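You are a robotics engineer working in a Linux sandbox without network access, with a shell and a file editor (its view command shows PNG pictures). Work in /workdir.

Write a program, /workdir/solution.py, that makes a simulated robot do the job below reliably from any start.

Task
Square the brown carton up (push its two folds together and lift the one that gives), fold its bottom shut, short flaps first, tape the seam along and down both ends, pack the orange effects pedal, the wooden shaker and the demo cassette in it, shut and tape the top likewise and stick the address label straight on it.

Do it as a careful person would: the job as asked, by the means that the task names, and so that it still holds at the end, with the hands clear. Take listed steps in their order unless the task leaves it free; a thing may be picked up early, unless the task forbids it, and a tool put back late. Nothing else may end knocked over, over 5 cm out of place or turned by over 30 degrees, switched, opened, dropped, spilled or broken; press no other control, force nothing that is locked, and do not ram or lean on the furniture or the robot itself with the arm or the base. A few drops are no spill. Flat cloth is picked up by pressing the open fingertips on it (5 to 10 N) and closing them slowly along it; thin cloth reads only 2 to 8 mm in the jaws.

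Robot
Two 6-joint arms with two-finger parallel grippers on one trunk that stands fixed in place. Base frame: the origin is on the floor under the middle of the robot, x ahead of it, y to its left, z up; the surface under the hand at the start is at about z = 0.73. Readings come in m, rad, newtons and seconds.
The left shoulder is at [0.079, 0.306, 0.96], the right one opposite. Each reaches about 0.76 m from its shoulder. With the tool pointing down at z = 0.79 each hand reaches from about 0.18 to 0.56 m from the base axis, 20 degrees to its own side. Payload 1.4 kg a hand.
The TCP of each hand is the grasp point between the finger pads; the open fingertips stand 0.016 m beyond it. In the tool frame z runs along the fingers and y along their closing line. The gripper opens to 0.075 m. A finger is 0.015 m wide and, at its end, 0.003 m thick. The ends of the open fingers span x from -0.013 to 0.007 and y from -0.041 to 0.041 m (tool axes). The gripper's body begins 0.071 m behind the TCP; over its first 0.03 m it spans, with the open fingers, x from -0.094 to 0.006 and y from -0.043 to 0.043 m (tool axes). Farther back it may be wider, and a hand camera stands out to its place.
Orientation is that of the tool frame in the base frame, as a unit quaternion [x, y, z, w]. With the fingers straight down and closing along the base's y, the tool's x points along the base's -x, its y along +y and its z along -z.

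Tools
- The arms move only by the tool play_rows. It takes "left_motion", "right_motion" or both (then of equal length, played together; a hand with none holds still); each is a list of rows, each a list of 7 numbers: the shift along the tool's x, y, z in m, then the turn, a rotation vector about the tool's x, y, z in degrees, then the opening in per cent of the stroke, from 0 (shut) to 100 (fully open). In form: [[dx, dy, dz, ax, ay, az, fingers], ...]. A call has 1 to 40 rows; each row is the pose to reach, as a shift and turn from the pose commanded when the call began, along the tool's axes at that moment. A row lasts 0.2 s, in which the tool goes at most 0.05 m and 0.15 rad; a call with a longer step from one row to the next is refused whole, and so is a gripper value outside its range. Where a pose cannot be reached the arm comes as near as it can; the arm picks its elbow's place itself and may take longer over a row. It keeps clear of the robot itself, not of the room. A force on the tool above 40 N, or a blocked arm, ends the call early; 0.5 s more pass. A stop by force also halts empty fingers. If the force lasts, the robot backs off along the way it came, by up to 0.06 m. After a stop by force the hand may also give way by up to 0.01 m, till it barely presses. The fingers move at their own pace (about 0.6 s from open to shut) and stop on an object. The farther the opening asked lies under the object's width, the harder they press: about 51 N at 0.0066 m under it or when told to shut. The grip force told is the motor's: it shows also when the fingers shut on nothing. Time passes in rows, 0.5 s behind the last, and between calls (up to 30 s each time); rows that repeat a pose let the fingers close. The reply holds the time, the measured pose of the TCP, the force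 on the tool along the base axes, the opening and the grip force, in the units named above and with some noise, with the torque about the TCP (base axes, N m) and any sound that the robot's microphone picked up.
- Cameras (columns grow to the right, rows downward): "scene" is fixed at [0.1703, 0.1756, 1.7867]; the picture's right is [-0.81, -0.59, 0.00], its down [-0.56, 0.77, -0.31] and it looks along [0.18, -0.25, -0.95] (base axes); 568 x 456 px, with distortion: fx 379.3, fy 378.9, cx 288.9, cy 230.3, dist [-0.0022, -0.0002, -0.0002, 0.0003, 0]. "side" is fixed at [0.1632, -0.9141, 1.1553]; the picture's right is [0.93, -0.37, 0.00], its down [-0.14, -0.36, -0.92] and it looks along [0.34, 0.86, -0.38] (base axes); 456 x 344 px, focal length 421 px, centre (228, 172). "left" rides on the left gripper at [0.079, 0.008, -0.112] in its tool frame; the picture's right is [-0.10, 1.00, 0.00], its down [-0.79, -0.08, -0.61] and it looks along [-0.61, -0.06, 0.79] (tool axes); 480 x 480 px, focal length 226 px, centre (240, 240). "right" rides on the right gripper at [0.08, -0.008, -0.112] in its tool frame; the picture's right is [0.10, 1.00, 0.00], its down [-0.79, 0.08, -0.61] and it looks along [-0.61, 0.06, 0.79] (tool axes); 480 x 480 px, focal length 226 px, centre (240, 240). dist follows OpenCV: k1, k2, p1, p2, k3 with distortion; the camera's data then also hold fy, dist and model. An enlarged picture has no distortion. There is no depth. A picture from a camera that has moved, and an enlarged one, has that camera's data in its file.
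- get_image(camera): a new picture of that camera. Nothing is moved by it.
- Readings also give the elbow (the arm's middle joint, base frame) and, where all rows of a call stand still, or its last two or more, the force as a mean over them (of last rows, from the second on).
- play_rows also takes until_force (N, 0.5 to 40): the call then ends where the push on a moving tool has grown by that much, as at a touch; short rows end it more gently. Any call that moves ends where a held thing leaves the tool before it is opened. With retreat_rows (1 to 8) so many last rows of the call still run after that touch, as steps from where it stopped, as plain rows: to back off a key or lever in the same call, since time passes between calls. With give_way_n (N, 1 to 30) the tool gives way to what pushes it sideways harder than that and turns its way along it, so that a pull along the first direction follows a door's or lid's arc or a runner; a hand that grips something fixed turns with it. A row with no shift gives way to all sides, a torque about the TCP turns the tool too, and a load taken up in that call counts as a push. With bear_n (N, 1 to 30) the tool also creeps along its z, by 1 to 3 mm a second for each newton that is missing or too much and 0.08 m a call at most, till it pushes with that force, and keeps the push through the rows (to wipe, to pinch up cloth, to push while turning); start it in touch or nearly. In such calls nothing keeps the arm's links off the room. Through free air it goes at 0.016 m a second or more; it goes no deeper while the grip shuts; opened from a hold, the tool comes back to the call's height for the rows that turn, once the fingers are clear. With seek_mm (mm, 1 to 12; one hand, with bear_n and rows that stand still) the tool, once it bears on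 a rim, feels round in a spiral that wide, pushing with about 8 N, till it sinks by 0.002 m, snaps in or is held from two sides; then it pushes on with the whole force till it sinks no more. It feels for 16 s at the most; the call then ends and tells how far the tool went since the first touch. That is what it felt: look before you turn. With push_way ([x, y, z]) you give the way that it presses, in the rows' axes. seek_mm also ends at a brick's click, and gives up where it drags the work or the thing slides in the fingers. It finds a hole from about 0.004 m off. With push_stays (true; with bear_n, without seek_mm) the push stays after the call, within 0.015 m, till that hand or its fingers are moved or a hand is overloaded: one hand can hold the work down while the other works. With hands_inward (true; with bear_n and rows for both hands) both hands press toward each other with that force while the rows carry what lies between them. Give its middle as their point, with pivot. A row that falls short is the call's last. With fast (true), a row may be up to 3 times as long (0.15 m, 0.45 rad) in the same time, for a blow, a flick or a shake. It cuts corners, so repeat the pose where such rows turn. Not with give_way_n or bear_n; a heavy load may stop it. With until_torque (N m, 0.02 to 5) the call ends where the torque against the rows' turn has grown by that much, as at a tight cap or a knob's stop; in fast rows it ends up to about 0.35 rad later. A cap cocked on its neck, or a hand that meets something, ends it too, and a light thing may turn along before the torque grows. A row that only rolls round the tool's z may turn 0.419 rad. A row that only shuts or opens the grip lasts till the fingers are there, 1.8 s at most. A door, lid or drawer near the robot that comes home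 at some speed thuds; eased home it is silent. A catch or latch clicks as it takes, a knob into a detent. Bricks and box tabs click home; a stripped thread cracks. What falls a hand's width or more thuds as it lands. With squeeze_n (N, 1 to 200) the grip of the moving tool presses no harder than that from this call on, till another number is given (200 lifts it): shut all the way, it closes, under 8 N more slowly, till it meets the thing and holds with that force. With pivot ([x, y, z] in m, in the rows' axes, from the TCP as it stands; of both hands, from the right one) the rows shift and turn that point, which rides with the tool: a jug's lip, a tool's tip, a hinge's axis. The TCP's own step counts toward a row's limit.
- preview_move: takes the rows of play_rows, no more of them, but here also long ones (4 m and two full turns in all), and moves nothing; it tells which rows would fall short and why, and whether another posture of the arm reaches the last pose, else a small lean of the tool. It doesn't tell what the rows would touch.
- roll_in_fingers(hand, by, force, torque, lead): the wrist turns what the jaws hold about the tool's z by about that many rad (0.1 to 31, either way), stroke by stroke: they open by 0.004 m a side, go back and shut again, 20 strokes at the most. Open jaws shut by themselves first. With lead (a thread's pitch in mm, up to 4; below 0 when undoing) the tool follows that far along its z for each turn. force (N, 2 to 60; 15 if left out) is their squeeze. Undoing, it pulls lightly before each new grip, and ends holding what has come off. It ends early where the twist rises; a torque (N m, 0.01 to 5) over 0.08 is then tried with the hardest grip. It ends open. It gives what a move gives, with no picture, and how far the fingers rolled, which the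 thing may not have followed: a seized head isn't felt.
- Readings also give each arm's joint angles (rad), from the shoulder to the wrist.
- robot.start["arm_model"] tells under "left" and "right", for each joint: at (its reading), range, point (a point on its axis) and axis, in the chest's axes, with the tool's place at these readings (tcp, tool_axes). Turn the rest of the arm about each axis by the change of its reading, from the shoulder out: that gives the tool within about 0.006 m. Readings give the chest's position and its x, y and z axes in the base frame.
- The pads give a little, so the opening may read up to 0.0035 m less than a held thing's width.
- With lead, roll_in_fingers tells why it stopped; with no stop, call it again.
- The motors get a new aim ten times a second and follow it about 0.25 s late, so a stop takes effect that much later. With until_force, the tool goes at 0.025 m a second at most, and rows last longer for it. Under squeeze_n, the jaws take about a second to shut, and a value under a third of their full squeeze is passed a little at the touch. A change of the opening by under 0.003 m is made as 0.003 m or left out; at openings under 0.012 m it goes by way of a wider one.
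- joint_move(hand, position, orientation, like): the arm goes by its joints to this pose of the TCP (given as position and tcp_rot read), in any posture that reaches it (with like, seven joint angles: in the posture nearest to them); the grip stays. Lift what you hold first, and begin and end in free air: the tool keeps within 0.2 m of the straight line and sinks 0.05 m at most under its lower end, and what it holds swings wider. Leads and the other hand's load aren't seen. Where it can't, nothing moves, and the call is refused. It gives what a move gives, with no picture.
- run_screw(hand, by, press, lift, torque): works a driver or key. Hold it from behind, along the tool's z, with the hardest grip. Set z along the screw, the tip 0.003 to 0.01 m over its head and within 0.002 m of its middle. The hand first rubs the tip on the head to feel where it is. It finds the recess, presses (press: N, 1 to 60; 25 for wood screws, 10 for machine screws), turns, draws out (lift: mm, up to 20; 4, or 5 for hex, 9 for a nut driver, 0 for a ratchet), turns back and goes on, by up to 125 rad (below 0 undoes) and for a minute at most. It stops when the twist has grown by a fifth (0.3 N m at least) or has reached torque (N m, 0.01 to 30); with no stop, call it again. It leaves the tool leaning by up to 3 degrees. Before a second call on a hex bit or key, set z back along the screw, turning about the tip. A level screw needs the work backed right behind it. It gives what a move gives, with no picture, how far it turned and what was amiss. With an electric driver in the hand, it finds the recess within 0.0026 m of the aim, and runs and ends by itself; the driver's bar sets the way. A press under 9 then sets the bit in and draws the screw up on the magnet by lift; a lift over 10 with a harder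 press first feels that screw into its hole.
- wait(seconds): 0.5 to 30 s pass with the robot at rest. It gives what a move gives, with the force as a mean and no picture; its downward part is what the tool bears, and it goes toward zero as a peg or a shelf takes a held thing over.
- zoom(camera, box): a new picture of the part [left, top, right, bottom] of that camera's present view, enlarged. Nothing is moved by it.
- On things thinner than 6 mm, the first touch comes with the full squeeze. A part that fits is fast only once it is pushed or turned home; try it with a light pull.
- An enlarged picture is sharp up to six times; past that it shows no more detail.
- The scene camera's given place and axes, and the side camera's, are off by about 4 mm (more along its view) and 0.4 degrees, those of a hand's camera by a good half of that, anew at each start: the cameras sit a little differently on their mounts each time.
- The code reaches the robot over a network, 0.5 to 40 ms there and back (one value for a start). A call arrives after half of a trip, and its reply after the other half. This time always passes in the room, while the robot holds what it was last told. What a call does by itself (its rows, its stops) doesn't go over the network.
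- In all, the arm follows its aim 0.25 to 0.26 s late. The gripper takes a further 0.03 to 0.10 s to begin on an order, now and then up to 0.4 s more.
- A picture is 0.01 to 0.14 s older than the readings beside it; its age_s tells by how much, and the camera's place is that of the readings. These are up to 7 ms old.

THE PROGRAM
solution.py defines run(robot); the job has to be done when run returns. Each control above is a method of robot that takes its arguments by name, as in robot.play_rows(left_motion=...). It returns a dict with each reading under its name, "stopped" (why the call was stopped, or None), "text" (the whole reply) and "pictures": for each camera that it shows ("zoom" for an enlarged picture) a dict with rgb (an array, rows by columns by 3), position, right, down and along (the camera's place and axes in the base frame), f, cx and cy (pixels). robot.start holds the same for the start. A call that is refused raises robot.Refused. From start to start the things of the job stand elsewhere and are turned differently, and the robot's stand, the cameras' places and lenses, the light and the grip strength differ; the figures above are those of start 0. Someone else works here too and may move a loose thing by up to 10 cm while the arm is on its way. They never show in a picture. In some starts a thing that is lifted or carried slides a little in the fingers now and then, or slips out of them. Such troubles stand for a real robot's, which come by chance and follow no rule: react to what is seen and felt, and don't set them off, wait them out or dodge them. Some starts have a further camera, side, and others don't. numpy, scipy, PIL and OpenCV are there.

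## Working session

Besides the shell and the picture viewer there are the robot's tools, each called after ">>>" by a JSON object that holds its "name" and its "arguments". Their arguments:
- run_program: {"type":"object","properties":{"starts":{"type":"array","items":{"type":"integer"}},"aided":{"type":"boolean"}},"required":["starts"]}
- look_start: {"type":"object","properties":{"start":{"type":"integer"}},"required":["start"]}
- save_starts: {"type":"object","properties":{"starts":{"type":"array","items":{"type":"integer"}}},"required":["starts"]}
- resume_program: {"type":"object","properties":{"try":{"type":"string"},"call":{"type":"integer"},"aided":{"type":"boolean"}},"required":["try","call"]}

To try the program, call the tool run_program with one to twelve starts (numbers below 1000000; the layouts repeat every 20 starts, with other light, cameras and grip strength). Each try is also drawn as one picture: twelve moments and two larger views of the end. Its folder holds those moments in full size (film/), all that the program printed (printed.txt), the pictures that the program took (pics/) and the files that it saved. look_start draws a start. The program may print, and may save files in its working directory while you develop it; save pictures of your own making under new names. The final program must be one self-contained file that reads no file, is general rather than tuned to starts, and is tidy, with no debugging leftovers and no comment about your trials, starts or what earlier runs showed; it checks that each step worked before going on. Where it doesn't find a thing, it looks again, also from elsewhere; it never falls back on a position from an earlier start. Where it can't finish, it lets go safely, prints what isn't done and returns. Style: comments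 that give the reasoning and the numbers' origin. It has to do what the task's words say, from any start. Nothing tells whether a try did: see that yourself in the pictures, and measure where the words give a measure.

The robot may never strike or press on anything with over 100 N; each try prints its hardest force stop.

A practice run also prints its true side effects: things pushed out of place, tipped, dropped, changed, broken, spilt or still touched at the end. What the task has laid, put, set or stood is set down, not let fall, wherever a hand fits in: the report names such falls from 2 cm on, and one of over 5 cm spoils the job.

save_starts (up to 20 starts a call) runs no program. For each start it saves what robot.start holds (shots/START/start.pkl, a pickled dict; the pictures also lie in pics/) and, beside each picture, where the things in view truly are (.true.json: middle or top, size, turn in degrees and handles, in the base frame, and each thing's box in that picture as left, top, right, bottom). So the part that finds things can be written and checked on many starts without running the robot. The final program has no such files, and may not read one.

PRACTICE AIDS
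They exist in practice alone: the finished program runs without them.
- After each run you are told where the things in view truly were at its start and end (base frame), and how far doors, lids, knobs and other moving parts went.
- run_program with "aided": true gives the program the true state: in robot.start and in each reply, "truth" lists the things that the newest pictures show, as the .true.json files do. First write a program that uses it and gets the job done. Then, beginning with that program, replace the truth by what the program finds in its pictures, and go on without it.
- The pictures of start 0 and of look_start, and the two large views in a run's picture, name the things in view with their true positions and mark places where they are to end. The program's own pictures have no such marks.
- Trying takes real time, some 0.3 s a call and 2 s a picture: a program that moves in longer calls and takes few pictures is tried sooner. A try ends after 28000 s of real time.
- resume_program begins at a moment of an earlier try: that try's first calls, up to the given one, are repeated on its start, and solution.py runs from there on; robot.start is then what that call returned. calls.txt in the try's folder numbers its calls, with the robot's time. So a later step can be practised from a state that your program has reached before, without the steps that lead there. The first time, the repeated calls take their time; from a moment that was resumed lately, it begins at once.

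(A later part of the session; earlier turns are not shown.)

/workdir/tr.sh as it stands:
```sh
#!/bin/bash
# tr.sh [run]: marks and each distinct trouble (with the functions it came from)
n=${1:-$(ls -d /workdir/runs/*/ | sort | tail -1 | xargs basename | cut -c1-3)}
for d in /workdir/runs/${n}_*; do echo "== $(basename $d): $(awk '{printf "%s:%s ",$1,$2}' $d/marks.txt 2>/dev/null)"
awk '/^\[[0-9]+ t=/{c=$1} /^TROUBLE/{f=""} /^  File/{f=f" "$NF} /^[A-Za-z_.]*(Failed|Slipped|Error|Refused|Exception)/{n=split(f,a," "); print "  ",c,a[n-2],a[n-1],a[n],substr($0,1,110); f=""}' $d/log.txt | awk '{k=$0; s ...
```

>>> {"name": "run_program", "arguments": {"starts": [56,40,47,72,61,62,64,68,69,71,73,74], "aided": true}}

```text
start 56: the program ran to its end; ended at 1061 s after 558 calls; force stops 0; side effects: none; picture: runs/113_start56/film.png
truly, at the start (base frame, m): brown carton middle [0.292, -0.272, 0.732], turned -58.0 degrees; orange effects pedal middle [0.363, 0.024, 0.749], turned 142.0 degrees; brown carton inside top [0.254, -0.296, 0.808], turned -58.0 degrees; wooden shaker middle [0.2, 0.025, 0.748], turned 0.0 degrees; demo cassette middle [0.511, -0.192, 0.765], turned -98.0 degrees; address label middle [0.468, -0.037, 0.805], turned -97.0 degrees; woofer middle [0.265, 0.315, 0.759], turned -90.0 degrees; brown carton left bottom flap middle [0.204, -0.291, 0.738], turned to 0.0 degrees (shut 90.0, open 0.0); brown carton left wall middle [0.276, -0.247, 0.738], turned to 2.0 degrees (shut 90.0, open 0.0); brass thumb nut middle [0.3, 0.413, 0.737], turned -90.0 degrees; brown carton front bottom flap middle [0.216, -0.319, 0.732], turned to 0.0 degrees (shut 90.0, open 0.0); brass thumb nut middle [0.245, 0.413, 0.737], turned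 -90.0 degrees; plywood frame middle [0.44, 0.335, 0.742], turned 0.0 degrees; brown carton left top flap middle [0.349, -0.202, 0.738], turned to 0.0 degrees (shut 90.0, open 0.0); brown carton front top flap middle [0.368, -0.226, 0.732], turned to 0.0 degrees (shut 90.0, open 0.0); brown carton back wall middle [0.371, -0.4, 0.741], turned to 178.0 degrees (shut 90.0, open 0.0)
truly, at the end (base frame, m): brown carton middle [0.46, -0.222, 0.782], turned -62.0 degrees; orange effects pedal middle [0.403, -0.302, 0.757], turned 119.0 degrees; brown carton inside top [0.392, -0.258, 0.738], turned -62.0 degrees; wooden shaker middle [0.2, 0.025, 0.748], turned 0.0 degrees; demo cassette middle [0.28, 0.12, 0.765], turned 150.0 degrees; address label middle [0.468, -0.037, 0.805], turned -97.0 degrees; woofer ring middle [0.265, 0.195, 0.735], turned -90.0 degrees; woofer middle [0.265, 0.315, 0.759], turned -90.0 degrees; red tape gun middle [0.296, -0.616, 0.759], turned 29.0 degrees; brown carton left top flap middle [0.342, -0.165, 0.867], turned to 0.6 degrees (shut 90.0, open 0.0); brass thumb nut middle [0.245, 0.413, 0.737], turned -90.0 degrees; grey baffle middle [0.44, 0.188, 0.741], turned 0.0 degrees; brown carton left wall middle [0.342, -0.165, 0.782], turned to 89.1 degrees (shut 90.0, open 0.0); brass thumb nut middle [0.3, 0.413, 0.737], turned -90.0 degrees; brown carton back top flap middle [0.326, -0.296, 0.871], turned to 1.1 degrees (shut 90.0, open 0.0); plywood frame middle [0.44, 0.335, 0.742], turned 0.0 degrees
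truly, parts that move: brown carton left bottom flap turns from 90 (shut) to 0 (open) degrees: 0 at the start, -0.3 to 168.8 on the way, 91.5 at the end; brown carton left wall turns from 90 (shut) to 0 (open) degrees: 2 at the start, 2 to 135 on the way, 89.1 at the end; brown carton front bottom flap turns from 90 (shut) to 0 (open) degrees: 0 at the start, 0 to 90.4 on the way, 90.1 at the end; brown carton left top flap turns from 90 (shut) to 0 (open) degrees: 0 at the start, 0 to 4.9 on the way, 0.6 at the end; brown carton front top flap turns from 90 (shut) to 0 (open) degrees: 0 at the start, -2 to 3.9 on the way, 1.1 at the end; brown carton back wall turns from 90 (shut) to 0 (open) degrees: 178 at the start, 45 to 178 on the way, 90.9 at the end; brown carton back bottom flap turns from 90 (shut) to 0 (open) degrees: 0 at the start, -9.1 to 90.3 on the way, 90.1 at the end; brown carton right bottom flap turns from 90 (shut) to 0 (open) degrees: -0 at the start, -0 to 135.9 on the way, 89.8 at the end

start 40: the program ran to its end; ended at 890 s after 485 calls; force stops 1, the hardest at 41 N; side effects: pk tape is still touched; pk carton right top is still touched; picture: runs/113_start40/film.png
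truly, at the start (base frame, m): brown carton middle [0.436, -0.219, 0.732], turned -69.0 degrees; orange effects pedal middle [0.396, -0.019, 0.749], turned 48.0 degrees; brown carton inside top [0.394, -0.234, 0.808], turned -69.0 degrees; wooden shaker middle [0.445, 0.092, 0.748], turned -69.0 degrees; demo cassette middle [0.648, -0.266, 0.765], turned -70.0 degrees; address label middle [0.6, 0.052, 0.805], turned -88.0 degrees; woofer middle [0.365, 0.365, 0.759], turned -90.0 degrees; brass thumb nut middle [0.345, 0.463, 0.737], turned -90.0 degrees; brass thumb nut middle [0.4, 0.463, 0.737], turned -90.0 degrees; brown carton front bottom flap middle [0.353, -0.25, 0.732], turned to 0.0 degrees (shut 90.0, open 0.0); brown carton left bottom flap middle [0.346, -0.22, 0.738], turned to 0.0 degrees (shut 90.0, open 0.0); woofer ring middle [0.365, 0.245, 0.735], turned -90.0 degrees; brown carton back bottom flap middle [0.405, -0.39, 0.741], turned to 0.0 degrees (shut 90.0, open 0.0); brown carton left wall middle [0.425, -0.19, 0.738], turned to 2.0 degrees (shut 90.0, open 0.0); brown carton right bottom flap middle [0.42, -0.417, 0.734], turned to -0.0 degrees (shut 90.0, open 0.0); brown carton back wall middle [0.489, -0.359, 0.741], turned to 178.0 degrees (shut 90.0, open 0.0)
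truly, at the end (base frame, m): brown carton middle [0.406, -0.364, 0.783], turned -115.0 degrees; orange effects pedal middle [0.286, -0.388, 0.757], turned 46.0 degrees; brown carton inside top [0.337, -0.33, 0.738], turned -115.0 degrees; wooden shaker middle [0.34, -0.301, 0.756], turned -111.0 degrees; demo cassette middle [0.349, -0.324, 0.884], turned 3.0 degrees; address label middle [0.6, 0.052, 0.805], turned -88.0 degrees; brown carton back top flap middle [0.263, -0.303, 0.871], turned to -1.4 degrees (shut 90.0, open 0.0); brown carton right top flap middle [0.289, -0.429, 0.867], turned to 2.5 degrees (shut 90.0, open 0.0); brown carton front top flap middle [0.405, -0.364, 0.872], turned to 0.6 degrees (shut 90.0, open 0.0); brown carton left top flap middle [0.38, -0.237, 0.868], turned to 0.0 degrees (shut 90.0, open 0.0); brown carton back wall middle [0.264, -0.303, 0.782], turned to 92.6 degrees (shut 90.0, open 0.0); brown carton right wall middle [0.289, -0.43, 0.782], turned to 87.4 degrees (shut 90.0, open 0.0); brown carton right bottom flap middle [0.304, -0.395, 0.736], turned to 89.7 degrees (shut 90.0, open 0.0); brown carton back bottom flap middle [0.299, -0.32, 0.732], turned to 90.0 degrees (shut 90.0, open 0.0); brown carton left wall middle [0.381, -0.237, 0.783], turned to 87.4 degrees (shut 90.0, open 0.0); brown carton front bottom flap middle [0.371, -0.347, 0.732], turned to 90.0 degrees (shut 90.0, open 0.0)
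truly, parts that move: brown carton front bottom flap turns from 90 (shut) to 0 (open) degrees: 0 at the start, -0.3 to 90.5 on the way, 90 at the end; brown carton left bottom flap turns from 90 (shut) to 0 (open) degrees: 0 at the start, 0 to 170.3 on the way, 89.9 at the end; brown carton back bottom flap turns from 90 (shut) to 0 (open) degrees: 0 at the start, -3.5 to 90.3 on the way, 90 at the end; brown carton left wall turns from 90 (shut) to 0 (open) degrees: 2 at the start, 2 to 135 on the way, 87.4 at the end; brown carton right bottom flap turns from 90 (shut) to 0 (open) degrees: -0 at the start, -0 to 139.9 on the way, 89.7 at the end; brown carton back wall turns from 90 (shut) to 0 (open) degrees: 178 at the start, 45 to 178 on the way, 92.6 at the end; brown carton left top flap turns from 90 (shut) to 0 (open) degrees: 0 at the start, 0 to 0 on the way, 0 at the end; brown carton front top flap turns from 90 (shut) to 0 (open) degrees: 0 at the start, -0.7 to 6 on the way, 0.6 at the end

start 47: the program ran to its end; ended at 1094 s after 637 calls; force stops 0; side effects: none; picture: runs/113_start47/film.png
truly, at the start (base frame, m): brown carton middle [0.393, -0.221, 0.732], turned -76.0 degrees; orange effects pedal middle [0.253, -0.033, 0.749], turned -16.0 degrees; brown carton inside top [0.35, -0.232, 0.808], turned -76.0 degrees; wooden shaker middle [0.369, 0.05, 0.748], turned 47.0 degrees; demo cassette middle [0.588, -0.193, 0.765], turned -73.0 degrees; address label middle [0.493, 0.063, 0.805], turned -69.0 degrees; brown carton left bottom flap middle [0.303, -0.213, 0.738], turned to 0.0 degrees (shut 90.0, open 0.0); brown carton front bottom flap middle [0.307, -0.243, 0.732], turned to 0.0 degrees (shut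 90.0, open 0.0); woofer ring middle [0.315, 0.245, 0.735], turned -90.0 degrees; brown carton back bottom flap middle [0.344, -0.388, 0.741], turned to 0.0 degrees (shut 90.0, open 0.0); label feeder middle [0.517, 0.073, 0.767], turned -69.0 degrees; brown carton left wall middle [0.385, -0.192, 0.738], turned to 2.0 degrees (shut 90.0, open 0.0); brown carton right bottom flap middle [0.355, -0.416, 0.734], turned to -0.0 degrees (shut 90.0, open 0.0); brown carton back wall middle [0.43, -0.366, 0.741], turned to 178.0 degrees (shut 90.0, open 0.0); brown carton right wall middle [0.438, -0.395, 0.734], turned to 2.0 degrees (shut 90.0, open 0.0); brown carton left top flap middle [0.468, -0.17, 0.738], turned to 0.0 degrees (shut 90.0, open 0.0)
truly, at the end (base frame, m): brown carton middle [0.471, -0.214, 0.782], turned -62.0 degrees; orange effects pedal middle [0.416, -0.297, 0.757], turned -60.0 degrees; brown carton inside top [0.403, -0.25, 0.738], turned -62.0 degrees; wooden shaker middle [0.386, -0.239, 0.754], turned 119.0 degrees; demo cassette middle [0.409, -0.264, 0.768], turned -152.0 degrees; address label middle [0.384, -0.263, 0.835], turned -152.0 degrees; woofer middle [0.315, 0.365, 0.759], turned -90.0 degrees; woofer ring middle [0.315, 0.245, 0.735], turned -90.0 degrees; plywood frame middle [0.49, 0.385, 0.742], turned 0.0 degrees; grey baffle middle [0.49, 0.238, 0.741], turned 0.0 degrees; label feeder middle [0.517, 0.073, 0.767], turned -69.0 degrees; speaker back panel middle [0.47, 0.565, 0.788], turned -90.0 degrees; red tape gun middle [0.433, -0.557, 0.759], turned -6.0 degrees; brown carton back top flap middle [0.371, -0.271, 0.833], turned to 90.0 degrees (shut 90.0, open 0.0); brown carton right top flap middle [0.436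, -0.312, 0.829], turned to 89.9 degrees (shut 90.0, open 0.0); brown carton back wall middle [0.337, -0.289, 0.782], turned to 91.3 degrees (shut 90.0, open 0.0)
truly, parts that move: brown carton left bottom flap turns from 90 (shut) to 0 (open) degrees: 0 at the start, 0 to 168.4 on the way, 89.7 at the end; brown carton front bottom flap turns from 90 (shut) to 0 (open) degrees: 0 at the start, 0 to 90.4 on the way, 90 at the end; brown carton back bottom flap turns from 90 (shut) to 0 (open) degrees: 0 at the start, -5.1 to 90.3 on the way, 90 at the end; brown carton left wall turns from 90 (shut) to 0 (open) degrees: 2 at the start, 2 to 135 on the way, 88.7 at the end; brown carton right bottom flap turns from 90 (shut) to 0 (open) degrees: -0 at the start, -0 to 135 on the way, 89.7 at the end; brown carton back wall turns from 90 (shut) to 0 (open) degrees: 178 at the start, 45 to 178 on the way, 91.3 at the end; brown carton right wall turns from 90 (shut) to 0 (open) degrees: 2 at the start, 2 to 135 on the way, 88.7 at the end; brown carton left top flap turns from 90 (shut) to 0 (open) degrees: 0 at the start, 0 to 168 on the way, 94.5 at the end

start 72: the program ran to its end; ended at 1562 s after 973 calls; force stops 0; side effects: pk tape was dropped, not set down; wooden shaker was let fall 2 cm into its place; picture: runs/113_start72/film.png
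truly, at the start (base frame, m): brown carton middle [0.478, -0.008, 0.732], turned -123.0 degrees; orange effects pedal middle [0.617, -0.136, 0.749], turned 33.0 degrees; brown carton inside top [0.441, 0.016, 0.808], turned -123.0 degrees; wooden shaker middle [0.561, 0.253, 0.748], turned -28.0 degrees; demo cassette middle [0.53, -0.227, 0.765], turned -114.0 degrees; address label middle [0.646, 0.128, 0.805], turned -152.0 degrees; brown carton back bottom flap middle [0.322, -0.085, 0.741], turned to 0.0 degrees (shut 90.0, open 0.0); brown carton back wall middle [0.396, -0.133, 0.741], turned to 178.0 degrees (shut 90.0, open 0.0); brown carton left bottom flap middle [0.424, 0.064, 0.738], turned to 0.0 degrees (shut 90.0, open 0.0); brown carton back top flap middle [0.47, -0.182, 0.741], turned to 0.0 degrees (shut 90.0, open 0.0); brown carton front bottom flap middle [0.404, 0.041, 0.732], turned to 0.0 degrees (shut 90.0, open 0.0); brown carton left wall middle [0.495, 0.017, 0.738], turned to 2.0 degrees (shut 90.0, open 0.0); red tape gun middle [0.267, -0.332, 0.759], turned -45.0 degrees; brown carton front top flap middle [0.552, -0.057, 0.732], turned to 0.0 degrees (shut 90.0, open 0.0); brown carton left top flap middle [0.566, -0.029, 0.738], turned to 0.0 degrees (shut 90.0, open 0.0); label feeder middle [0.658, 0.105, 0.767], turned -152.0 degrees
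truly, at the end (base frame, m): brown carton middle [0.591, -0.23, 0.782], turned -100.0 degrees; orange effects pedal middle [0.483, -0.298, 0.757], turned 81.0 degrees; brown carton inside top [0.515, -0.218, 0.738], turned -100.0 degrees; wooden shaker middle [0.498, -0.26, 0.755], turned -98.0 degrees; demo cassette middle [0.721, -0.097, 0.738], turned -126.0 degrees; address label middle [0.646, 0.128, 0.805], turned -152.0 degrees; brown carton back top flap middle [0.44, -0.205, 0.871], turned to 1.0 degrees (shut 90.0, open 0.0); brown carton right top flap middle [0.497, -0.323, 0.867], turned to -0.1 degrees (shut 90.0, open 0.0); brown carton front top flap middle [0.59, -0.23, 0.871], turned to 1.5 degrees (shut 90.0, open 0.0); brown carton left top flap middle [0.533, -0.113, 0.867], turned to 0.4 degrees (shut 90.0, open 0.0); brown carton back wall middle [0.439, -0.205, 0.782], turned to 90.3 degrees (shut 90.0, open 0.0); brown carton right wall middle [0.497, -0.323, 0.782], turned to 89.7 degrees (shut 90.0, open 0.0); brown carton left wall middle [0.533, -0.113, 0.782], turned to 89.7 degrees (shut 90.0, open 0.0); brown carton back bottom flap middle [0.477, -0.212, 0.732], turned to 90.1 degrees (shut 90.0, open 0.0); brown carton right bottom flap middle [0.504, -0.286, 0.735], turned to 89.8 degrees (shut 90.0, open 0.0); brown carton front bottom flap middle [0.553, -0.224, 0.732], turned to 90.0 degrees (shut 90.0, open 0.0)
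truly, parts that move: brown carton back bottom flap turns from 90 (shut) to 0 (open) degrees: 0 at the start, -5.5 to 90.3 on the way, 90.1 at the end; brown carton back wall turns from 90 (shut) to 0 (open) degrees: 178 at the start, 45 to 178 on the way, 90.3 at the end; brown carton left bottom flap turns from 90 (shut) to 0 (open) degrees: 0 at the start, 0 to 167.6 on the way, 89.8 at the end; brown carton back top flap turns from 90 (shut) to 0 (open) degrees: 0 at the start, -4.8 to 4.2 on the way, 1 at the end; brown carton front bottom flap turns from 90 (shut) to 0 (open) degrees: 0 at the start, -0.2 to 90.3 on the way, 90 at the end; brown carton left wall turns from 90 (shut) to 0 (open) degrees: 2 at the start, 2 to 135 on the way, 89.7 at the end; brown carton front top flap turns from 90 (shut) to 0 (open) degrees: 0 at the start, -0.1 to 8.7 on the way, 1.5 at the end; brown carton left top flap turns from 90 (shut) to 0 (open) degrees: 0 at the start, 0 to 2.9 on the way, 0.4 at the end

start 61: the program ran to its end; ended at 1257 s after 711 calls; force stops 0; side effects: none; picture: runs/113_start61/film.png
truly, at the start (base frame, m): brown carton middle [0.369, -0.127, 0.732], turned -85.0 degrees; orange effects pedal middle [0.484, 0.063, 0.749], turned 8.0 degrees; brown carton inside top [0.324, -0.13, 0.808], turned -85.0 degrees; wooden shaker middle [0.323, 0.118, 0.748], turned 21.0 degrees; demo cassette middle [0.591, -0.09, 0.765], turned -116.0 degrees; address label middle [0.591, 0.115, 0.805], turned -70.0 degrees; brown carton back wall middle [0.381, -0.276, 0.741], turned to 178.0 degrees (shut 90.0, open 0.0); brown carton left wall middle [0.366, -0.097, 0.738], turned to 2.0 degrees (shut 90.0, open 0.0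); brown carton front bottom flap middle [0.28, -0.134, 0.732], turned to 0.0 degrees (shut 90.0, open 0.0); brown carton back bottom flap middle [0.293, -0.283, 0.741], turned to 0.0 degrees (shut 90.0, open 0.0); brown carton left bottom flap middle [0.282, -0.104, 0.738], turned to 0.0 degrees (shut 90.0, open 0.0); brown carton right wall middle [0.384, -0.306, 0.734], turned to 2.0 degrees (shut 90.0, open 0.0); woofer middle [0.365, 0.415, 0.759], turned -90.0 degrees; brown carton front top flap middle [0.457, -0.119, 0.732], turned to 0.0 degrees (shut 90.0, open 0.0); brown carton right bottom flap middle [0.299, -0.313, 0.734], turned to -0.0 degrees (shut 90.0, open 0.0); brown carton left top flap middle [0.451, -0.089, 0.738], turned to 0.0 degrees (shut 90.0, open 0.0)
truly, at the end (base frame, m): brown carton middle [0.503, -0.12, 0.782], turned -54.0 degrees; orange effects pedal middle [0.453, -0.211, 0.757], turned -52.0 degrees; brown carton inside top [0.44, -0.164, 0.738], turned -54.0 degrees; wooden shaker middle [0.42, -0.156, 0.754], turned -54.0 degrees; demo cassette middle [0.441, -0.176, 0.768], turned -144.0 degrees; address label middle [0.419, -0.184, 0.835], turned -145.0 degrees; woofer ring middle [0.365, 0.295, 0.735], turned -90.0 degrees; woofer middle [0.365, 0.415, 0.759], turned -90.0 degrees; grey baffle middle [0.54, 0.288, 0.741], turned 0.0 degrees; plywood frame middle [0.54, 0.435, 0.742], turned 0.0 degrees; brass thumb nut middle [0.4, 0.513, 0.737], turned -90.0 degrees; brass thumb nut middle [0.345, 0.513, 0.737], turned -90.0 degrees; label feeder middle [0.616, 0.124, 0.767], turned -70.0 degrees; speaker back panel middle [0.52, 0.615, 0.788], turned -90.0 degrees; brown carton left wall middle [0.378, -0.078,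 0.782], turned to 89.5 degrees (shut 90.0, open 0.0); brown carton back wall middle [0.378, -0.21, 0.782], turned to 90.5 degrees (shut 90.0, open 0.0)
truly, parts that move: brown carton back wall turns from 90 (shut) to 0 (open) degrees: 178 at the start, 45 to 178 on the way, 90.5 at the end; brown carton left wall turns from 90 (shut) to 0 (open) degrees: 2 at the start, 2 to 135 on the way, 89.5 at the end; brown carton front bottom flap turns from 90 (shut) to 0 (open) degrees: 0 at the start, -1.9 to 90.4 on the way, 90 at the end; brown carton back bottom flap turns from 90 (shut) to 0 (open) degrees: 0 at the start, -3.7 to 90.3 on the way, 90 at the end; brown carton left bottom flap turns from 90 (shut) to 0 (open) degrees: 0 at the start, 0 to 169.3 on the way, 89.7 at the end; brown carton right wall turns from 90 (shut) to 0 (open) degrees: 2 at the start, 2 to 135 on the way, 89.5 at the end; brown carton front top flap turns from 90 (shut) to 0 (open) degrees: 0 at the start, -0.7 to 90.3 on the way, 90.2 at the end; brown carton right bottom flap turns from 90 (shut) to 0 (open) degrees: -0 at the start, -0 to 137.6 on the way, 89.7 at the end

start 62: the program ran to its end; ended at 1425 s after 786 calls; force stops 0; side effects: none; picture: runs/113_start62/film.png
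truly, at the start (base frame, m): brown carton middle [0.336, -0.112, 0.732], turned -70.0 degrees; orange effects pedal middle [0.331, 0.083, 0.749], turned 110.0 degrees; brown carton inside top [0.294, -0.127, 0.808], turned -70.0 degrees; wooden shaker middle [0.355, 0.195, 0.748], turned -46.0 degrees; demo cassette middle [0.562, -0.156, 0.765], turned -78.0 degrees; address label middle [0.527, 0.138, 0.805], turned -113.0 degrees; woofer middle [0.315, 0.465, 0.759], turned -90.0 degrees; brown carton back wall middle [0.387, -0.253, 0.741], turned to 178.0 degrees (shut 90.0, open 0.0); brown carton right wall middle [0.397, -0.281, 0.734], turned to 2.0 degrees (shut 90.0, open 0.0); brown carton back bottom flap middle [0.304, -0.283, 0.741], turned to 0.0 degrees (shut 90.0, open 0.0); woofer ring middle [0.315, 0.345, 0.735], turned -90.0 degrees; brown carton back top flap middle [0.471, -0.223, 0.741], turned to 0.0 degrees (shut 90.0, open 0.0); brown carton right bottom flap middle [0.317, -0.31, 0.734], turned to -0.0 degrees (shut 90.0, open 0.0); brass thumb nut middle [0.295, 0.563, 0.737], turned -90.0 degrees; brown carton right top flap middle [0.477, -0.252, 0.734], turned to -0.0 degrees (shut 90.0, open 0.0); brown carton left wall middle [0.326, -0.083, 0.738], turned to 2.0 degrees (shut 90.0, open 0.0)
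truly, at the end (base frame, m): brown carton middle [0.514, -0.116, 0.782], turned -50.0 degrees; orange effects pedal middle [0.471, -0.214, 0.757], turned 130.0 degrees; brown carton inside top [0.455, -0.165, 0.738], turned -50.0 degrees; wooden shaker middle [0.436, -0.156, 0.754], turned -50.0 degrees; demo cassette middle [0.458, -0.177, 0.768], turned 41.0 degrees; address label middle [0.43, -0.179, 0.835], turned -139.0 degrees; woofer ring middle [0.315, 0.345, 0.735], turned -90.0 degrees; grey baffle middle [0.49, 0.338, 0.741], turned 0.0 degrees; woofer middle [0.315, 0.465, 0.759], turned -90.0 degrees; plywood frame middle [0.49, 0.485, 0.742], turned 0.0 degrees; label feeder middle [0.551, 0.127, 0.767], turned -113.0 degrees; brown carton back wall middle [0.397, -0.215, 0.782], turned to 90.4 degrees (shut 90.0, open 0.0); brown carton back top flap middle [0.426, -0.191, 0.833], turned to 90.0 degrees (shut 90.0, open 0.0); brass thumb nut middle [0.35, 0.563, 0.737], turned -90.0 degrees; red tape gun middle [0.47, -0.448, 0.759], turned -3.0 degrees; brass thumb nut middle [0.295, 0.563, 0.737], turned -90.0 degrees
truly, parts that move: brown carton back wall turns from 90 (shut) to 0 (open) degrees: 178 at the start, 45 to 178 on the way, 90.4 at the end; brown carton right wall turns from 90 (shut) to 0 (open) degrees: 2 at the start, 2 to 135 on the way, 89.6 at the end; brown carton back bottom flap turns from 90 (shut) to 0 (open) degrees: 0 at the start, -4.7 to 90.3 on the way, 90 at the end; brown carton back top flap turns from 90 (shut) to 0 (open) degrees: 0 at the start, -2.9 to 90.5 on the way, 90 at the end; brown carton right bottom flap turns from 90 (shut) to 0 (open) degrees: -0 at the start, -0.2 to 133.7 on the way, 89.7 at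 the end; brown carton right top flap turns from 90 (shut) to 0 (open) degrees: -0 at the start, -0 to 133 on the way, 89.9 at the end; brown carton left wall turns from 90 (shut) to 0 (open) degrees: 2 at the start, 2 to 135 on the way, 89.6 at the end; brown carton front bottom flap turns from 90 (shut) to 0 (open) degrees: 0 at the start, 0 to 90.5 on the way, 90 at the end

start 64: the program ran to its end; ended at 1243 s after 735 calls; force stops 1, the hardest at 40 N; side effects: none; picture: runs/113_start64/film.png
truly, at the start (base frame, m): brown carton middle [0.398, -0.048, 0.732], turned -96.0 degrees; orange effects pedal middle [0.445, 0.14, 0.749], turned 12.0 degrees; brown carton inside top [0.353, -0.043, 0.808], turned -96.0 degrees; wooden shaker middle [0.326, 0.231, 0.748], turned 129.0 degrees; demo cassette middle [0.584, -0.083, 0.765], turned -125.0 degrees; address label middle [0.576, 0.176, 0.805], turned -105.0 degrees; brown carton back bottom flap middle [0.293, -0.188, 0.741], turned to 0.0 degrees (shut 90.0, open 0.0); brown carton front bottom flap middle [0.309, -0.039, 0.732], turned to 0.0 degrees (shut 90.0, open 0.0); brown carton left bottom flap middle [0.316, -0.009, 0.738], turned to 0.0 degrees (shut 90.0, open 0.0); brown carton back wall middle [0.382, -0.197, 0.741], turned to 178.0 degrees (shut 90.0, open 0.0); brown carton left wall middle [0.401, -0.018, 0.738], turned to 2.0 degrees (shut 90.0, open 0.0); woofer ring middle [0.365, 0.345, 0.735], turned -90.0 degrees; brown carton back top flap middle [0.47, -0.206, 0.741], turned to 0.0 degrees (shut 90.0, open 0.0); brown carton left top flap middle [0.485, -0.027, 0.738], turned to 0.0 degrees (shut 90.0, open 0.0); brown carton front top flap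 middle [0.486, -0.057, 0.732], turned to 0.0 degrees (shut 90.0, open 0.0); label feeder middle [0.601, 0.169, 0.767], turned -105.0 degrees
truly, at the end (base frame, m): brown carton middle [0.502, -0.126, 0.782], turned -54.0 degrees; orange effects pedal middle [0.461, -0.213, 0.757], turned -53.0 degrees; brown carton inside top [0.44, -0.172, 0.738], turned -54.0 degrees; wooden shaker middle [0.421, -0.162, 0.754], turned 127.0 degrees; demo cassette middle [0.442, -0.184, 0.768], turned 36.0 degrees; address label middle [0.42, -0.184, 0.835], turned -144.0 degrees; woofer ring middle [0.365, 0.345, 0.735], turned -90.0 degrees; woofer middle [0.365, 0.465, 0.759], turned -90.0 degrees; grey baffle middle [0.54, 0.338, 0.741], turned 0.0 degrees; red tape gun middle [0.437, -0.419, 0.759], turned 15.0 degrees; brown carton back wall middle [0.38, -0.219, 0.782], turned to 91.0 degrees (shut 90.0, open 0.0); brown carton back top flap middle [0.411, -0.197, 0.833], turned to 90.1 degrees (shut 90.0, open 0.0); label feeder middle [0.601, 0.169, 0.767], turned -105.0 degrees; plywood frame middle [0.54, 0.485, 0.742], turned 0.0 degrees; brown carton right top flap middle [0.481, -0.228, 0.829], turned to 89.9 degrees (shut 90.0, open 0.0); brown carton right wall middle [0.504, -0.259, 0.782], turned to 89.0 degrees (shut 90.0, open 0.0)
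truly, parts that move: brown carton back bottom flap turns from 90 (shut) to 0 (open) degrees: 0 at the start, -3.9 to 90.3 on the way, 90 at the end; brown carton front bottom flap turns from 90 (shut) to 0 (open) degrees: 0 at the start, -2 to 90.4 on the way, 90 at the end; brown carton left bottom flap turns from 90 (shut) to 0 (open) degrees: 0 at the start, 0 to 168.8 on the way, 89.7 at the end; brown carton back wall turns from 90 (shut) to 0 (open) degrees: 178 at the start, 45 to 178 on the way, 91 at the end; brown carton left wall turns from 90 (shut) to 0 (open) degrees: 2 at the start, 2 to 135 on the way, 89 at the end; brown carton back top flap turns from 90 (shut) to 0 (open) degrees: 0 at the start, -3.1 to 90.4 on the way, 90.1 at the end; brown carton left top flap turns from 90 (shut) to 0 (open) degrees: 0 at the start, 0 to 167.8 on the way, 93.5 at the end; brown carton front top flap turns from 90 (shut) to 0 (open) degrees: 0 at the start, -0.8 to 90.3 on the way, 90.2 at the end

start 68: the program ran to its end; ended at 1444 s after 828 calls; force stops 1, the hardest at 40 N; side effects: none; picture: runs/113_start68/film.png
truly, at the start (base frame, m): brown carton middle [0.375, -0.085, 0.732], turned -90.0 degrees; orange effects pedal middle [0.306, 0.097, 0.749], turned -114.0 degrees; brown carton inside top [0.33, -0.085, 0.808], turned -90.0 degrees; wooden shaker middle [0.576, -0.005, 0.748], turned 108.0 degrees; demo cassette middle [0.565, -0.16, 0.765], turned -88.0 degrees; address label middle [0.5, 0.155, 0.805], turned -90.0 degrees; brown carton front bottom flap middle [0.286, -0.085, 0.732], turned to 0.0 degrees (shut 90.0, open 0.0); brown carton left bottom flap middle [0.29, -0.055, 0.738], turned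 to 0.0 degrees (shut 90.0, open 0.0); brown carton back bottom flap middle [0.286, -0.235, 0.741], turned to 0.0 degrees (shut 90.0, open 0.0); brown carton left wall middle [0.375, -0.055, 0.738], turned to 2.0 degrees (shut 90.0, open 0.0); brown carton back wall middle [0.375, -0.235, 0.741], turned to 178.0 degrees (shut 90.0, open 0.0); brown carton right bottom flap middle [0.29, -0.265, 0.734], turned to -0.0 degrees (shut 90.0, open 0.0); label feeder middle [0.526, 0.155, 0.767], turned -90.0 degrees; brown carton right wall middle [0.375, -0.265, 0.734], turned to 2.0 degrees (shut 90.0, open 0.0); brown carton left top flap middle [0.46, -0.055, 0.738], turned to 0.0 degrees (shut 90.0, open 0.0); brown carton front top flap middle [0.464, -0.085, 0.732], turned to 0.0 degrees (shut 90.0, open 0.0)
truly, at the end (base frame, m): brown carton middle [0.501, -0.157, 0.782], turned -55.0 degrees; orange effects pedal middle [0.449, -0.249, 0.757], turned 125.0 degrees; brown carton inside top [0.438, -0.201, 0.738], turned -55.0 degrees; wooden shaker middle [0.418, -0.191, 0.754], turned 126.0 degrees; demo cassette middle [0.44, -0.212, 0.768], turned -144.0 degrees; address label middle [0.416, -0.214, 0.835], turned -145.0 degrees; grey baffle middle [0.49, 0.338, 0.741], turned 0.0 degrees; label feeder middle [0.526, 0.155, 0.767], turned -90.0 degrees; plywood frame middle [0.49, 0.485, 0.742], turned 0.0 degrees; red tape gun middle [0.426, -0.471, 0.759], turned 9.0 degrees; brown carton back wall middle [0.376, -0.247, 0.782], turned to 90.7 degrees (shut 90.0, open 0.0); brown carton back top flap middle [0.407, -0.225, 0.833], turned to 90.0 degrees (shut 90.0, open 0.0); brown carton right top flap middle [0.478, -0.258, 0.829], turned to 89.9 degrees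 (shut 90.0, open 0.0); brown carton right wall middle [0.5, -0.289, 0.782], turned to 89.3 degrees (shut 90.0, open 0.0); brown carton back bottom flap middle [0.407, -0.225, 0.732], turned to 90.0 degrees (shut 90.0, open 0.0); brown carton left top flap middle [0.399, -0.146, 0.827], turned to 93.5 degrees (shut 90.0, open 0.0)
truly, parts that move: brown carton front bottom flap turns from 90 (shut) to 0 (open) degrees: 0 at the start, -1.5 to 90.3 on the way, 90 at the end; brown carton left bottom flap turns from 90 (shut) to 0 (open) degrees: 0 at the start, 0 to 165.5 on the way, 89.7 at the end; brown carton back bottom flap turns from 90 (shut) to 0 (open) degrees: 0 at the start, -5.6 to 90.3 on the way, 90 at the end; brown carton left wall turns from 90 (shut) to 0 (open) degrees: 2 at the start, 2 to 135 on the way, 89.3 at the end; brown carton back wall turns from 90 (shut) to 0 (open) degrees: 178 at the start, 45 to 178 on the way, 90.7 at the end; brown carton right bottom flap turns from 90 (shut) to 0 (open) degrees: -0 at the start, -0 to 129.4 on the way, 89.7 at the end; brown carton right wall turns from 90 (shut) to 0 (open) degrees: 2 at the start, 2 to 135 on the way, 89.3 at the end; brown carton left top flap turns from 90 (shut) to 0 (open) degrees: 0 at the start, 0 to 165.9 on the way, 93.5 at the end

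start 69: the program ran to its end; ended at 1651 s after 920 calls; force stops 0; side effects: none; picture: runs/113_start69/film.png
truly, at the start (base frame, m): orange effects pedal middle [0.564, -0.095, 0.749], turned -102.0 degrees; brown carton inside top [0.33, -0.185, 0.808], turned -90.0 degrees; wooden shaker middle [0.364, 0.108, 0.748], turned -13.0 degrees; demo cassette middle [0.565, -0.26, 0.765], turned -88.0 degrees; address label middle [0.5, 0.055, 0.805], turned -90.0 degrees; woofer middle [0.315, 0.365, 0.759], turned -90.0 degrees; brass thumb nut middle [0.295, 0.463, 0.737], turned -90.0 degrees; brass thumb nut middle [0.35, 0.463, 0.737], turned -90.0 degrees; brown carton front bottom flap middle [0.286, -0.185, 0.732], turned to 0.0 degrees (shut 90.0, open 0.0); brown carton left bottom flap middle [0.29, -0.155, 0.738], turned to 0.0 degrees (shut 90.0, open 0.0); woofer ring middle [0.315, 0.245, 0.735], turned -90.0 degrees; brown carton back bottom flap middle [0.286, -0.335, 0.741], turned to 0.0 degrees (shut 90.0, open 0.0); brown carton left wall middle [0.375, -0.155, 0.738], turned to 2.0 degrees (shut 90.0, open 0.0); brown carton back wall middle [0.375, -0.335, 0.741], turned to 178.0 degrees (shut 90.0, open 0.0); brown carton right bottom flap middle [0.29, -0.365, 0.734], turned to -0.0 degrees (shut 90.0, open 0.0); plywood frame middle [0.49, 0.385, 0.742], turned 0.0 degrees
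truly, at the end (base frame, m): brown carton middle [0.503, -0.161, 0.782], turned -57.0 degrees; orange effects pedal middle [0.456, -0.247, 0.757], turned -57.0 degrees; brown carton inside top [0.439, -0.202, 0.738], turned -57.0 degrees; wooden shaker middle [0.417, -0.196, 0.754], turned -56.0 degrees; demo cassette middle [0.44, -0.215, 0.768], turned 34.0 degrees; address label middle [0.416, -0.217, 0.835], turned -148.0 degrees; woofer middle [0.315, 0.365, 0.759], turned -90.0 degrees; woofer ring middle [0.315, 0.245, 0.735], turned -90.0 degrees; plywood frame middle [0.49, 0.385, 0.742], turned 0.0 degrees; grey baffle middle [0.49, 0.238, 0.741], turned 0.0 degrees; brass thumb nut middle [0.35, 0.463, 0.737], turned -90.0 degrees; label feeder middle [0.526, 0.055, 0.767], turned -90.0 degrees; speaker back panel middle [0.47, 0.565, 0.788], turned -90.0 degrees; oak parts strip middle [0.325, 0.635, 0.736], turned -90.0 degrees
truly, parts that move: brown carton front bottom flap turns from 90 (shut) to 0 (open) degrees: 0 at the start, -0.5 to 90.4 on the way, 90 at the end; brown carton left bottom flap turns from 90 (shut) to 0 (open) degrees: 0 at the start, 0 to 167.9 on the way, 89.7 at the end; brown carton back bottom flap turns from 90 (shut) to 0 (open) degrees: 0 at the start, -6.2 to 90.3 on the way, 90 at the end; brown carton left wall turns from 90 (shut) to 0 (open) degrees: 2 at the start, 2 to 135 on the way, 88.7 at the end; brown carton back wall turns from 90 (shut) to 0 (open) degrees: 178 at the start, 45 to 178 on the way, 91.3 at the end; brown carton right bottom flap turns from 90 (shut) to 0 (open) degrees: -0 at the start, -0 to 131.3 on the way, 89.7 at the end; brown carton right wall turns from 90 (shut) to 0 (open) degrees: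 2 at the start, 2 to 135 on the way, 88.7 at the end; brown carton left top flap turns from 90 (shut) to 0 (open) degrees: 0 at the start, -0.9 to 167 on the way, 92.2 at the end

start 71: the program ran to its end; ended at 1267 s after 706 calls; force stops 0; side effects: none; picture: runs/113_start71/film.png
truly, at the start (base frame, m): brown carton middle [0.322, -0.175, 0.732], turned -111.0 degrees; orange effects pedal middle [0.229, 0.046, 0.749], turned 14.0 degrees; brown carton inside top [0.28, -0.159, 0.808], turned -111.0 degrees; wooden shaker middle [0.363, 0.065, 0.748], turned 113.0 degrees; demo cassette middle [0.503, -0.174, 0.765], turned -85.0 degrees; address label middle [0.483, 0.016, 0.805], turned -101.0 degrees; brown carton left bottom flap middle [0.253, -0.116, 0.738], turned to 0.0 degrees (shut 90.0, open 0.0); brown carton back wall middle [0.268, -0.315, 0.741], turned to 178.0 degrees (shut 90.0, open 0.0); woofer ring middle [0.265, 0.245, 0.735], turned -90.0 degrees; brown carton back top flap middle [0.351, -0.346, 0.741], turned to 0.0 degrees (shut 90.0, open 0.0); brown carton front bottom flap middle [0.239, -0.143, 0.732], turned to 0.0 degrees (shut 90.0, open 0.0); brown carton left wall middle [0.333, -0.147, 0.738], turned to 2.0 degrees (shut 90.0, open 0.0); brown carton back bottom flap middle [0.185, -0.283, 0.741], turned to 0.0 degrees (shut 90.0, open 0.0); brown carton front top flap middle [0.405, -0.206, 0.732], turned to 0.0 degrees (shut 90.0, open 0.0); label feeder middle [0.508, 0.011, 0.767], turned -101.0 degrees; brown carton left top flap middle [0.412, -0.177, 0.738], turned to 0.0 degrees (shut 90.0, open 0.0)
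truly, at the end (base frame, m): brown carton middle [0.479, -0.171, 0.782], turned -50.0 degrees; orange effects pedal middle [0.437, -0.266, 0.757], turned -49.0 degrees; brown carton inside top [0.42, -0.22, 0.738], turned -50.0 degrees; wooden shaker middle [0.405, -0.209, 0.754], turned 131.0 degrees; demo cassette middle [0.425, -0.23, 0.768], turned -139.0 degrees; address label middle [0.396, -0.235, 0.835], turned -139.0 degrees; woofer middle [0.265, 0.365, 0.759], turned -90.0 degrees; grey baffle middle [0.44, 0.238, 0.741], turned 0.0 degrees; plywood frame middle [0.44, 0.385, 0.742], turned 0.0 degrees; woofer ring middle [0.265, 0.245, 0.735], turned -90.0 degrees; speaker back panel middle [0.42, 0.565, 0.788], turned -90.0 degrees; label feeder middle [0.508, 0.011, 0.767], turned -101.0 degrees; red tape gun middle [0.408, -0.519, 0.759], turned 20.0 degrees; brown carton back wall middle [0.363, -0.271, 0.782], turned to 91.1 degrees (shut 90.0, open 0.0)
truly, parts that move: brown carton left bottom flap turns from 90 (shut) to 0 (open) degrees: 0 at the start, -0.1 to 168.1 on the way, 89.7 at the end; brown carton back wall turns from 90 (shut) to 0 (open) degrees: 178 at the start, 45 to 178 on the way, 91.1 at the end; brown carton back top flap turns from 90 (shut) to 0 (open) degrees: 0 at the start, -3.7 to 90.3 on the way, 90.1 at the end; brown carton front bottom flap turns from 90 (shut) to 0 (open) degrees: 0 at the start, -0.5 to 90.3 on the way, 90 at the end; brown carton left wall turns from 90 (shut) to 0 (open) degrees: 2 at the start, 2 to 135 on the way, 88.9 at the end; brown carton back bottom flap turns from 90 (shut) to 0 (open) degrees: 0 at the start, -3.8 to 90.3 on the way, 90 at the end; brown carton front top flap turns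 from 90 (shut) to 0 (open) degrees: 0 at the start, -4 to 90.3 on the way, 90.2 at the end; brown carton left top flap turns from 90 (shut) to 0 (open) degrees: 0 at the start, -0.2 to 172 on the way, 95.3 at the end

start 73: the program ran to its end; ended at 1217 s after 695 calls; force stops 0; side effects: none; picture: runs/113_start73/film.png
truly, at the start (base frame, m): brown carton middle [0.274, -0.117, 0.732], turned -71.0 degrees; orange effects pedal middle [0.52, -0.047, 0.749], turned -163.0 degrees; brown carton inside top [0.231, -0.131, 0.808], turned -71.0 degrees; wooden shaker middle [0.259, 0.141, 0.748], turned 177.0 degrees; demo cassette middle [0.518, -0.237, 0.765], turned -68.0 degrees; address label middle [0.455, 0.132, 0.805], turned -78.0 degrees; brown carton left top flap middle [0.344, -0.061, 0.738], turned to 0.0 degrees (shut 90.0, open 0.0); brown carton left wall middle [0.264, -0.088, 0.738], turned to 2.0 degrees (shut 90.0, open 0.0); brown carton front top flap middle [0.358, -0.088, 0.732], turned to 0.0 degrees (shut 90.0, open 0.0); brown carton left bottom flap middle [0.184, -0.116, 0.738], turned to 0.0 degrees (shut 90.0, open 0.0); brown carton back wall middle [0.322, -0.258, 0.741], turned to 178.0 degrees (shut 90.0, open 0.0); label feeder middle [0.481, 0.137, 0.767], turned -78.0 degrees; brown carton back bottom flap middle [0.238, -0.287, 0.741], turned to 0.0 degrees (shut 90.0, open 0.0); brown carton front bottom flap middle [0.19, -0.145, 0.732], turned to 0.0 degrees (shut 90.0, open 0.0); brown carton right wall middle [0.332, -0.287, 0.734], turned to 2.0 degrees (shut 90.0, open 0.0); brown carton back top flap middle [0.406, -0.23, 0.741], turned to 0.0 degrees (shut 90.0, open 0.0)
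truly, at the end (base frame, m): brown carton middle [0.468, -0.168, 0.782], turned -58.0 degrees; orange effects pedal middle [0.415, -0.256, 0.757], turned 121.0 degrees; brown carton inside top [0.402, -0.209, 0.738], turned -58.0 degrees; wooden shaker middle [0.384, -0.199, 0.754], turned 123.0 degrees; demo cassette middle [0.407, -0.222, 0.768], turned -147.0 degrees; address label middle [0.382, -0.224, 0.835], turned -148.0 degrees; grey baffle middle [0.44, 0.288, 0.741], turned 0.0 degrees; woofer ring middle [0.265, 0.295, 0.735], turned -90.0 degrees; woofer middle [0.265, 0.415, 0.759], turned -90.0 degrees; plywood frame middle [0.44, 0.435, 0.742], turned 0.0 degrees; label feeder middle [0.481, 0.137, 0.767], turned -78.0 degrees; speaker back panel middle [0.42, 0.615, 0.788], turned -90.0 degrees; red tape gun middle [0.396, -0.496, 0.759], turned -1.0 degrees; brown carton back wall middle [0.338, -0.251, 0.782], turned to 91.0 degrees (shut 90.0, open 0.0); brown carton back top flap middle [0.371, -0.231, 0.833], turned to 90.1 degrees (shut 90.0, open 0.0); brown carton right top flap middle [0.439, -0.268, 0.829], turned to 89.9 degrees (shut 90.0, open 0.0)
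truly, parts that move: brown carton left top flap turns from 90 (shut) to 0 (open) degrees: 0 at the start, 0 to 167.2 on the way, 92.4 at the end; brown carton left wall turns from 90 (shut) to 0 (open) degrees: 2 at the start, 2 to 135 on the way, 89 at the end; brown carton front top flap turns from 90 (shut) to 0 (open) degrees: 0 at the start, -1.3 to 90.3 on the way, 90.2 at the end; brown carton left bottom flap turns from 90 (shut) to 0 (open) degrees: 0 at the start, -0.1 to 168.2 on the way, 89.7 at the end; brown carton back wall turns from 90 (shut) to 0 (open) degrees: 178 at the start, 45 to 178 on the way, 91 at the end; brown carton back bottom flap turns from 90 (shut) to 0 (open) degrees: 0 at the start, -6.8 to 90.3 on the way, 90 at the end; brown carton front bottom flap turns from 90 (shut) to 0 (open) degrees: 0 at the start, 0 to 90.3 on the way, 90 at the end; brown carton right wall turns from 90 (shut) to 0 (open) degrees: 2 at the start, 2 to 135 on the way, 89 at the end

start 74: the program ran to its end; ended at 1140 s after 669 calls; force stops 0; side effects: none; picture: runs/113_start74/film.png
truly, at the start (base frame, m): orange effects pedal middle [0.265, -0.007, 0.749], turned -65.0 degrees; brown carton inside top [0.285, -0.19, 0.808], turned -80.0 degrees; wooden shaker middle [0.383, 0.045, 0.748], turned 15.0 degrees; demo cassette middle [0.527, -0.177, 0.765], turned -92.0 degrees; address label middle [0.479, 0.037, 0.805], turned -77.0 degrees; woofer middle [0.265, 0.365, 0.759], turned -90.0 degrees; brass thumb nut middle [0.3, 0.463, 0.737], turned -90.0 degrees; brass thumb nut middle [0.245, 0.463, 0.737], turned -90.0 degrees; plywood frame middle [0.44, 0.385, 0.742], turned 0.0 degrees; brown carton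 back wall middle [0.354, -0.33, 0.741], turned to 178.0 degrees (shut 90.0, open 0.0); woofer ring middle [0.265, 0.245, 0.735], turned -90.0 degrees; brown carton back bottom flap middle [0.267, -0.345, 0.741], turned to 0.0 degrees (shut 90.0, open 0.0); brown carton right wall middle [0.359, -0.36, 0.734], turned to 2.0 degrees (shut 90.0, open 0.0); brown carton right bottom flap middle [0.276, -0.374, 0.734], turned to -0.0 degrees (shut 90.0, open 0.0); brown carton back top flap middle [0.442, -0.315, 0.741], turned to 0.0 degrees (shut 90.0, open 0.0); speaker back panel middle [0.42, 0.565, 0.788], turned -90.0 degrees
truly, at the end (base frame, m): brown carton middle [0.475, -0.176, 0.782], turned -61.0 degrees; orange effects pedal middle [0.419, -0.264, 0.757], turned -60.0 degrees; brown carton inside top [0.408, -0.213, 0.738], turned -61.0 degrees; wooden shaker middle [0.39, -0.203, 0.754], turned -59.0 degrees; demo cassette middle [0.408, -0.228, 0.768], turned -150.0 degrees; address label middle [0.389, -0.228, 0.835], turned -150.0 degrees; woofer middle [0.265, 0.365, 0.759], turned -90.0 degrees; grey baffle middle [0.44, 0.238, 0.741], turned 0.0 degrees; plywood frame middle [0.44, 0.385, 0.742], turned 0.0 degrees; woofer ring middle [0.265, 0.245, 0.735], turned -90.0 degrees; label feeder middle [0.504, 0.043, 0.767], turned -77.0 degrees; speaker back panel middle [0.42, 0.565, 0.788], turned -90.0 degrees; red tape gun middle [0.386, -0.554, 0.759], turned 0.0 degrees; oak parts strip middle [0.275, 0.635, 0.736], turned -90.0 degrees
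truly, parts that move: brown carton back wall turns from 90 (shut) to 0 (open) degrees: 178 at the start, 45 to 178 on the way, 92.1 at the end; brown carton back bottom flap turns from 90 (shut) to 0 (open) degrees: 0 at the start, -4.3 to 90.3 on the way, 90 at the end; brown carton right wall turns from 90 (shut) to 0 (open) degrees: 2 at the start, 2 to 135 on the way, 87.9 at the end; brown carton right bottom flap turns from 90 (shut) to 0 (open) degrees: -0 at the start, -0 to 133.8 on the way, 89.7 at the end; brown carton back top flap turns from 90 (shut) to 0 (open) degrees: 0 at the start, -2.4 to 90.3 on the way, 90.1 at the end; brown carton front bottom flap turns from 90 (shut) to 0 (open) degrees: 0 at the start, 0 to 90.3 on the way, 90 at the end; brown carton left wall turns from 90 (shut) to 0 (open) degrees: 2 at the start, 2 to 135 on the way, 87.9 at the end; brown carton left bottom flap turns from 90 (shut) to 0 (open) degrees: 0 at the start, 0 to 168.4 on the way, 89.7 at the end
```

```bash
cd /workdir; ./tr.sh 113 5 | cut -c1-230; grep -c Cramped runs/113_*/log.txt | tr '\n' ' '
```

```text
== 113_start40: survey:65 square:175 stand:186 close1:310 seal1:404 turn:420 pedal:439 shaker:458 
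   [474 pack stow glide a_base.Failed: a move was stopped: stopped in row 5 (right hand): the force on the tool passed its limit at 41
   [474 put travel travel a_base.Failed: the right arm does not reach its goal
== 113_start47: survey:66 square:123 stand:134 close1:230 seal1:306 turn:339 pedal:358 shaker:378 cassette:401 close2:485 seal2:568 label:615 tidy:637 
== 113_start56: survey:84 square:215 stand:258 close1:359 seal1:450 turn:476 pedal:501 
   [490 <lambda> pack uncover a_base.Failed: the shaker is out of both hands' reach
== 113_start61: survey:66 square:104 stand:115 close1:229 seal1:318 turn:343 pedal:389 shaker:408 cassette:455 close2:549 seal2:622 label:689 tidy:711 
== 113_start62: survey:66 square:170 stand:181 close1:320 seal1:417 turn:442 pedal:462 shaker:497 cassette:544 close2:631 seal2:707 label:756 tidy:786 
   [183 travel travel glide a_base.Failed: a move was stopped: stopped in row 40 (right hand): the arm was blocked; the commanded pose is 
== 113_start64: survey:65 square:127 stand:139 close1:247 seal1:344 turn:360 pedal:405 shaker:443 cassette:505 close2:593 seal2:667 label:713 tidy:735 
== 113_start68: survey:65 square:234 stand:246 close1:358 seal1:471 turn:496 pedal:515 shaker:551 cassette:588 close2:684 seal2:759 label:806 tidy:828 
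   [168 attempt <lambda> square a_base.Failed: the carton does not open
== 113_start69: survey:65 square:104 stand:115 close1:223 seal1:469 turn:514 pedal:547 shaker:567 cassette:600 close2:696 seal2:848 label:895 tidy:920 
== 113_start71: survey:68 square:161 stand:172 close1:283 seal1:359 turn:388 pedal:421 shaker:441 cassette:466 close2:551 seal2:630 label:683 tidy:706 
== 113_start72: survey:66 square:161 stand:172 close1:284 seal1:377 turn:402 pedal:423 shaker:460 
   [475 lay_ready shift find a_base.Failed: the cassette is not to be seen
   [563 take confirm find a_base.Failed: the cassette is not to be seen
   [798 pack uncover find a_base.Failed: the cassette is not to be seen
== 113_start73: survey:66 square:170 stand:181 close1:291 seal1:384 turn:400 pedal:420 shaker:441 cassette:464 close2:550 seal2:625 label:672 tidy:695 
== 113_start74: survey:65 square:139 stand:151 close1:244 seal1:320 turn:336 pedal:372 shaker:410 cassette:435 close2:524 seal2:598 label:646 tidy:669 
runs/113_start40/log.txt:0 runs/113_start47/log.txt:0 runs/113_start56/log.txt:2 runs/113_start61/log.txt:2 runs/113_start62/log.txt:2 runs/113_start64/log.txt:0 runs/113_start68/log.txt:0 runs/113_start69/log.txt:0 runs/113_start71/log.txt:0 runs/113_start72/log.txt:0 runs/113_start73/log.txt:0 runs/113_start74/log.txt:0 
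```

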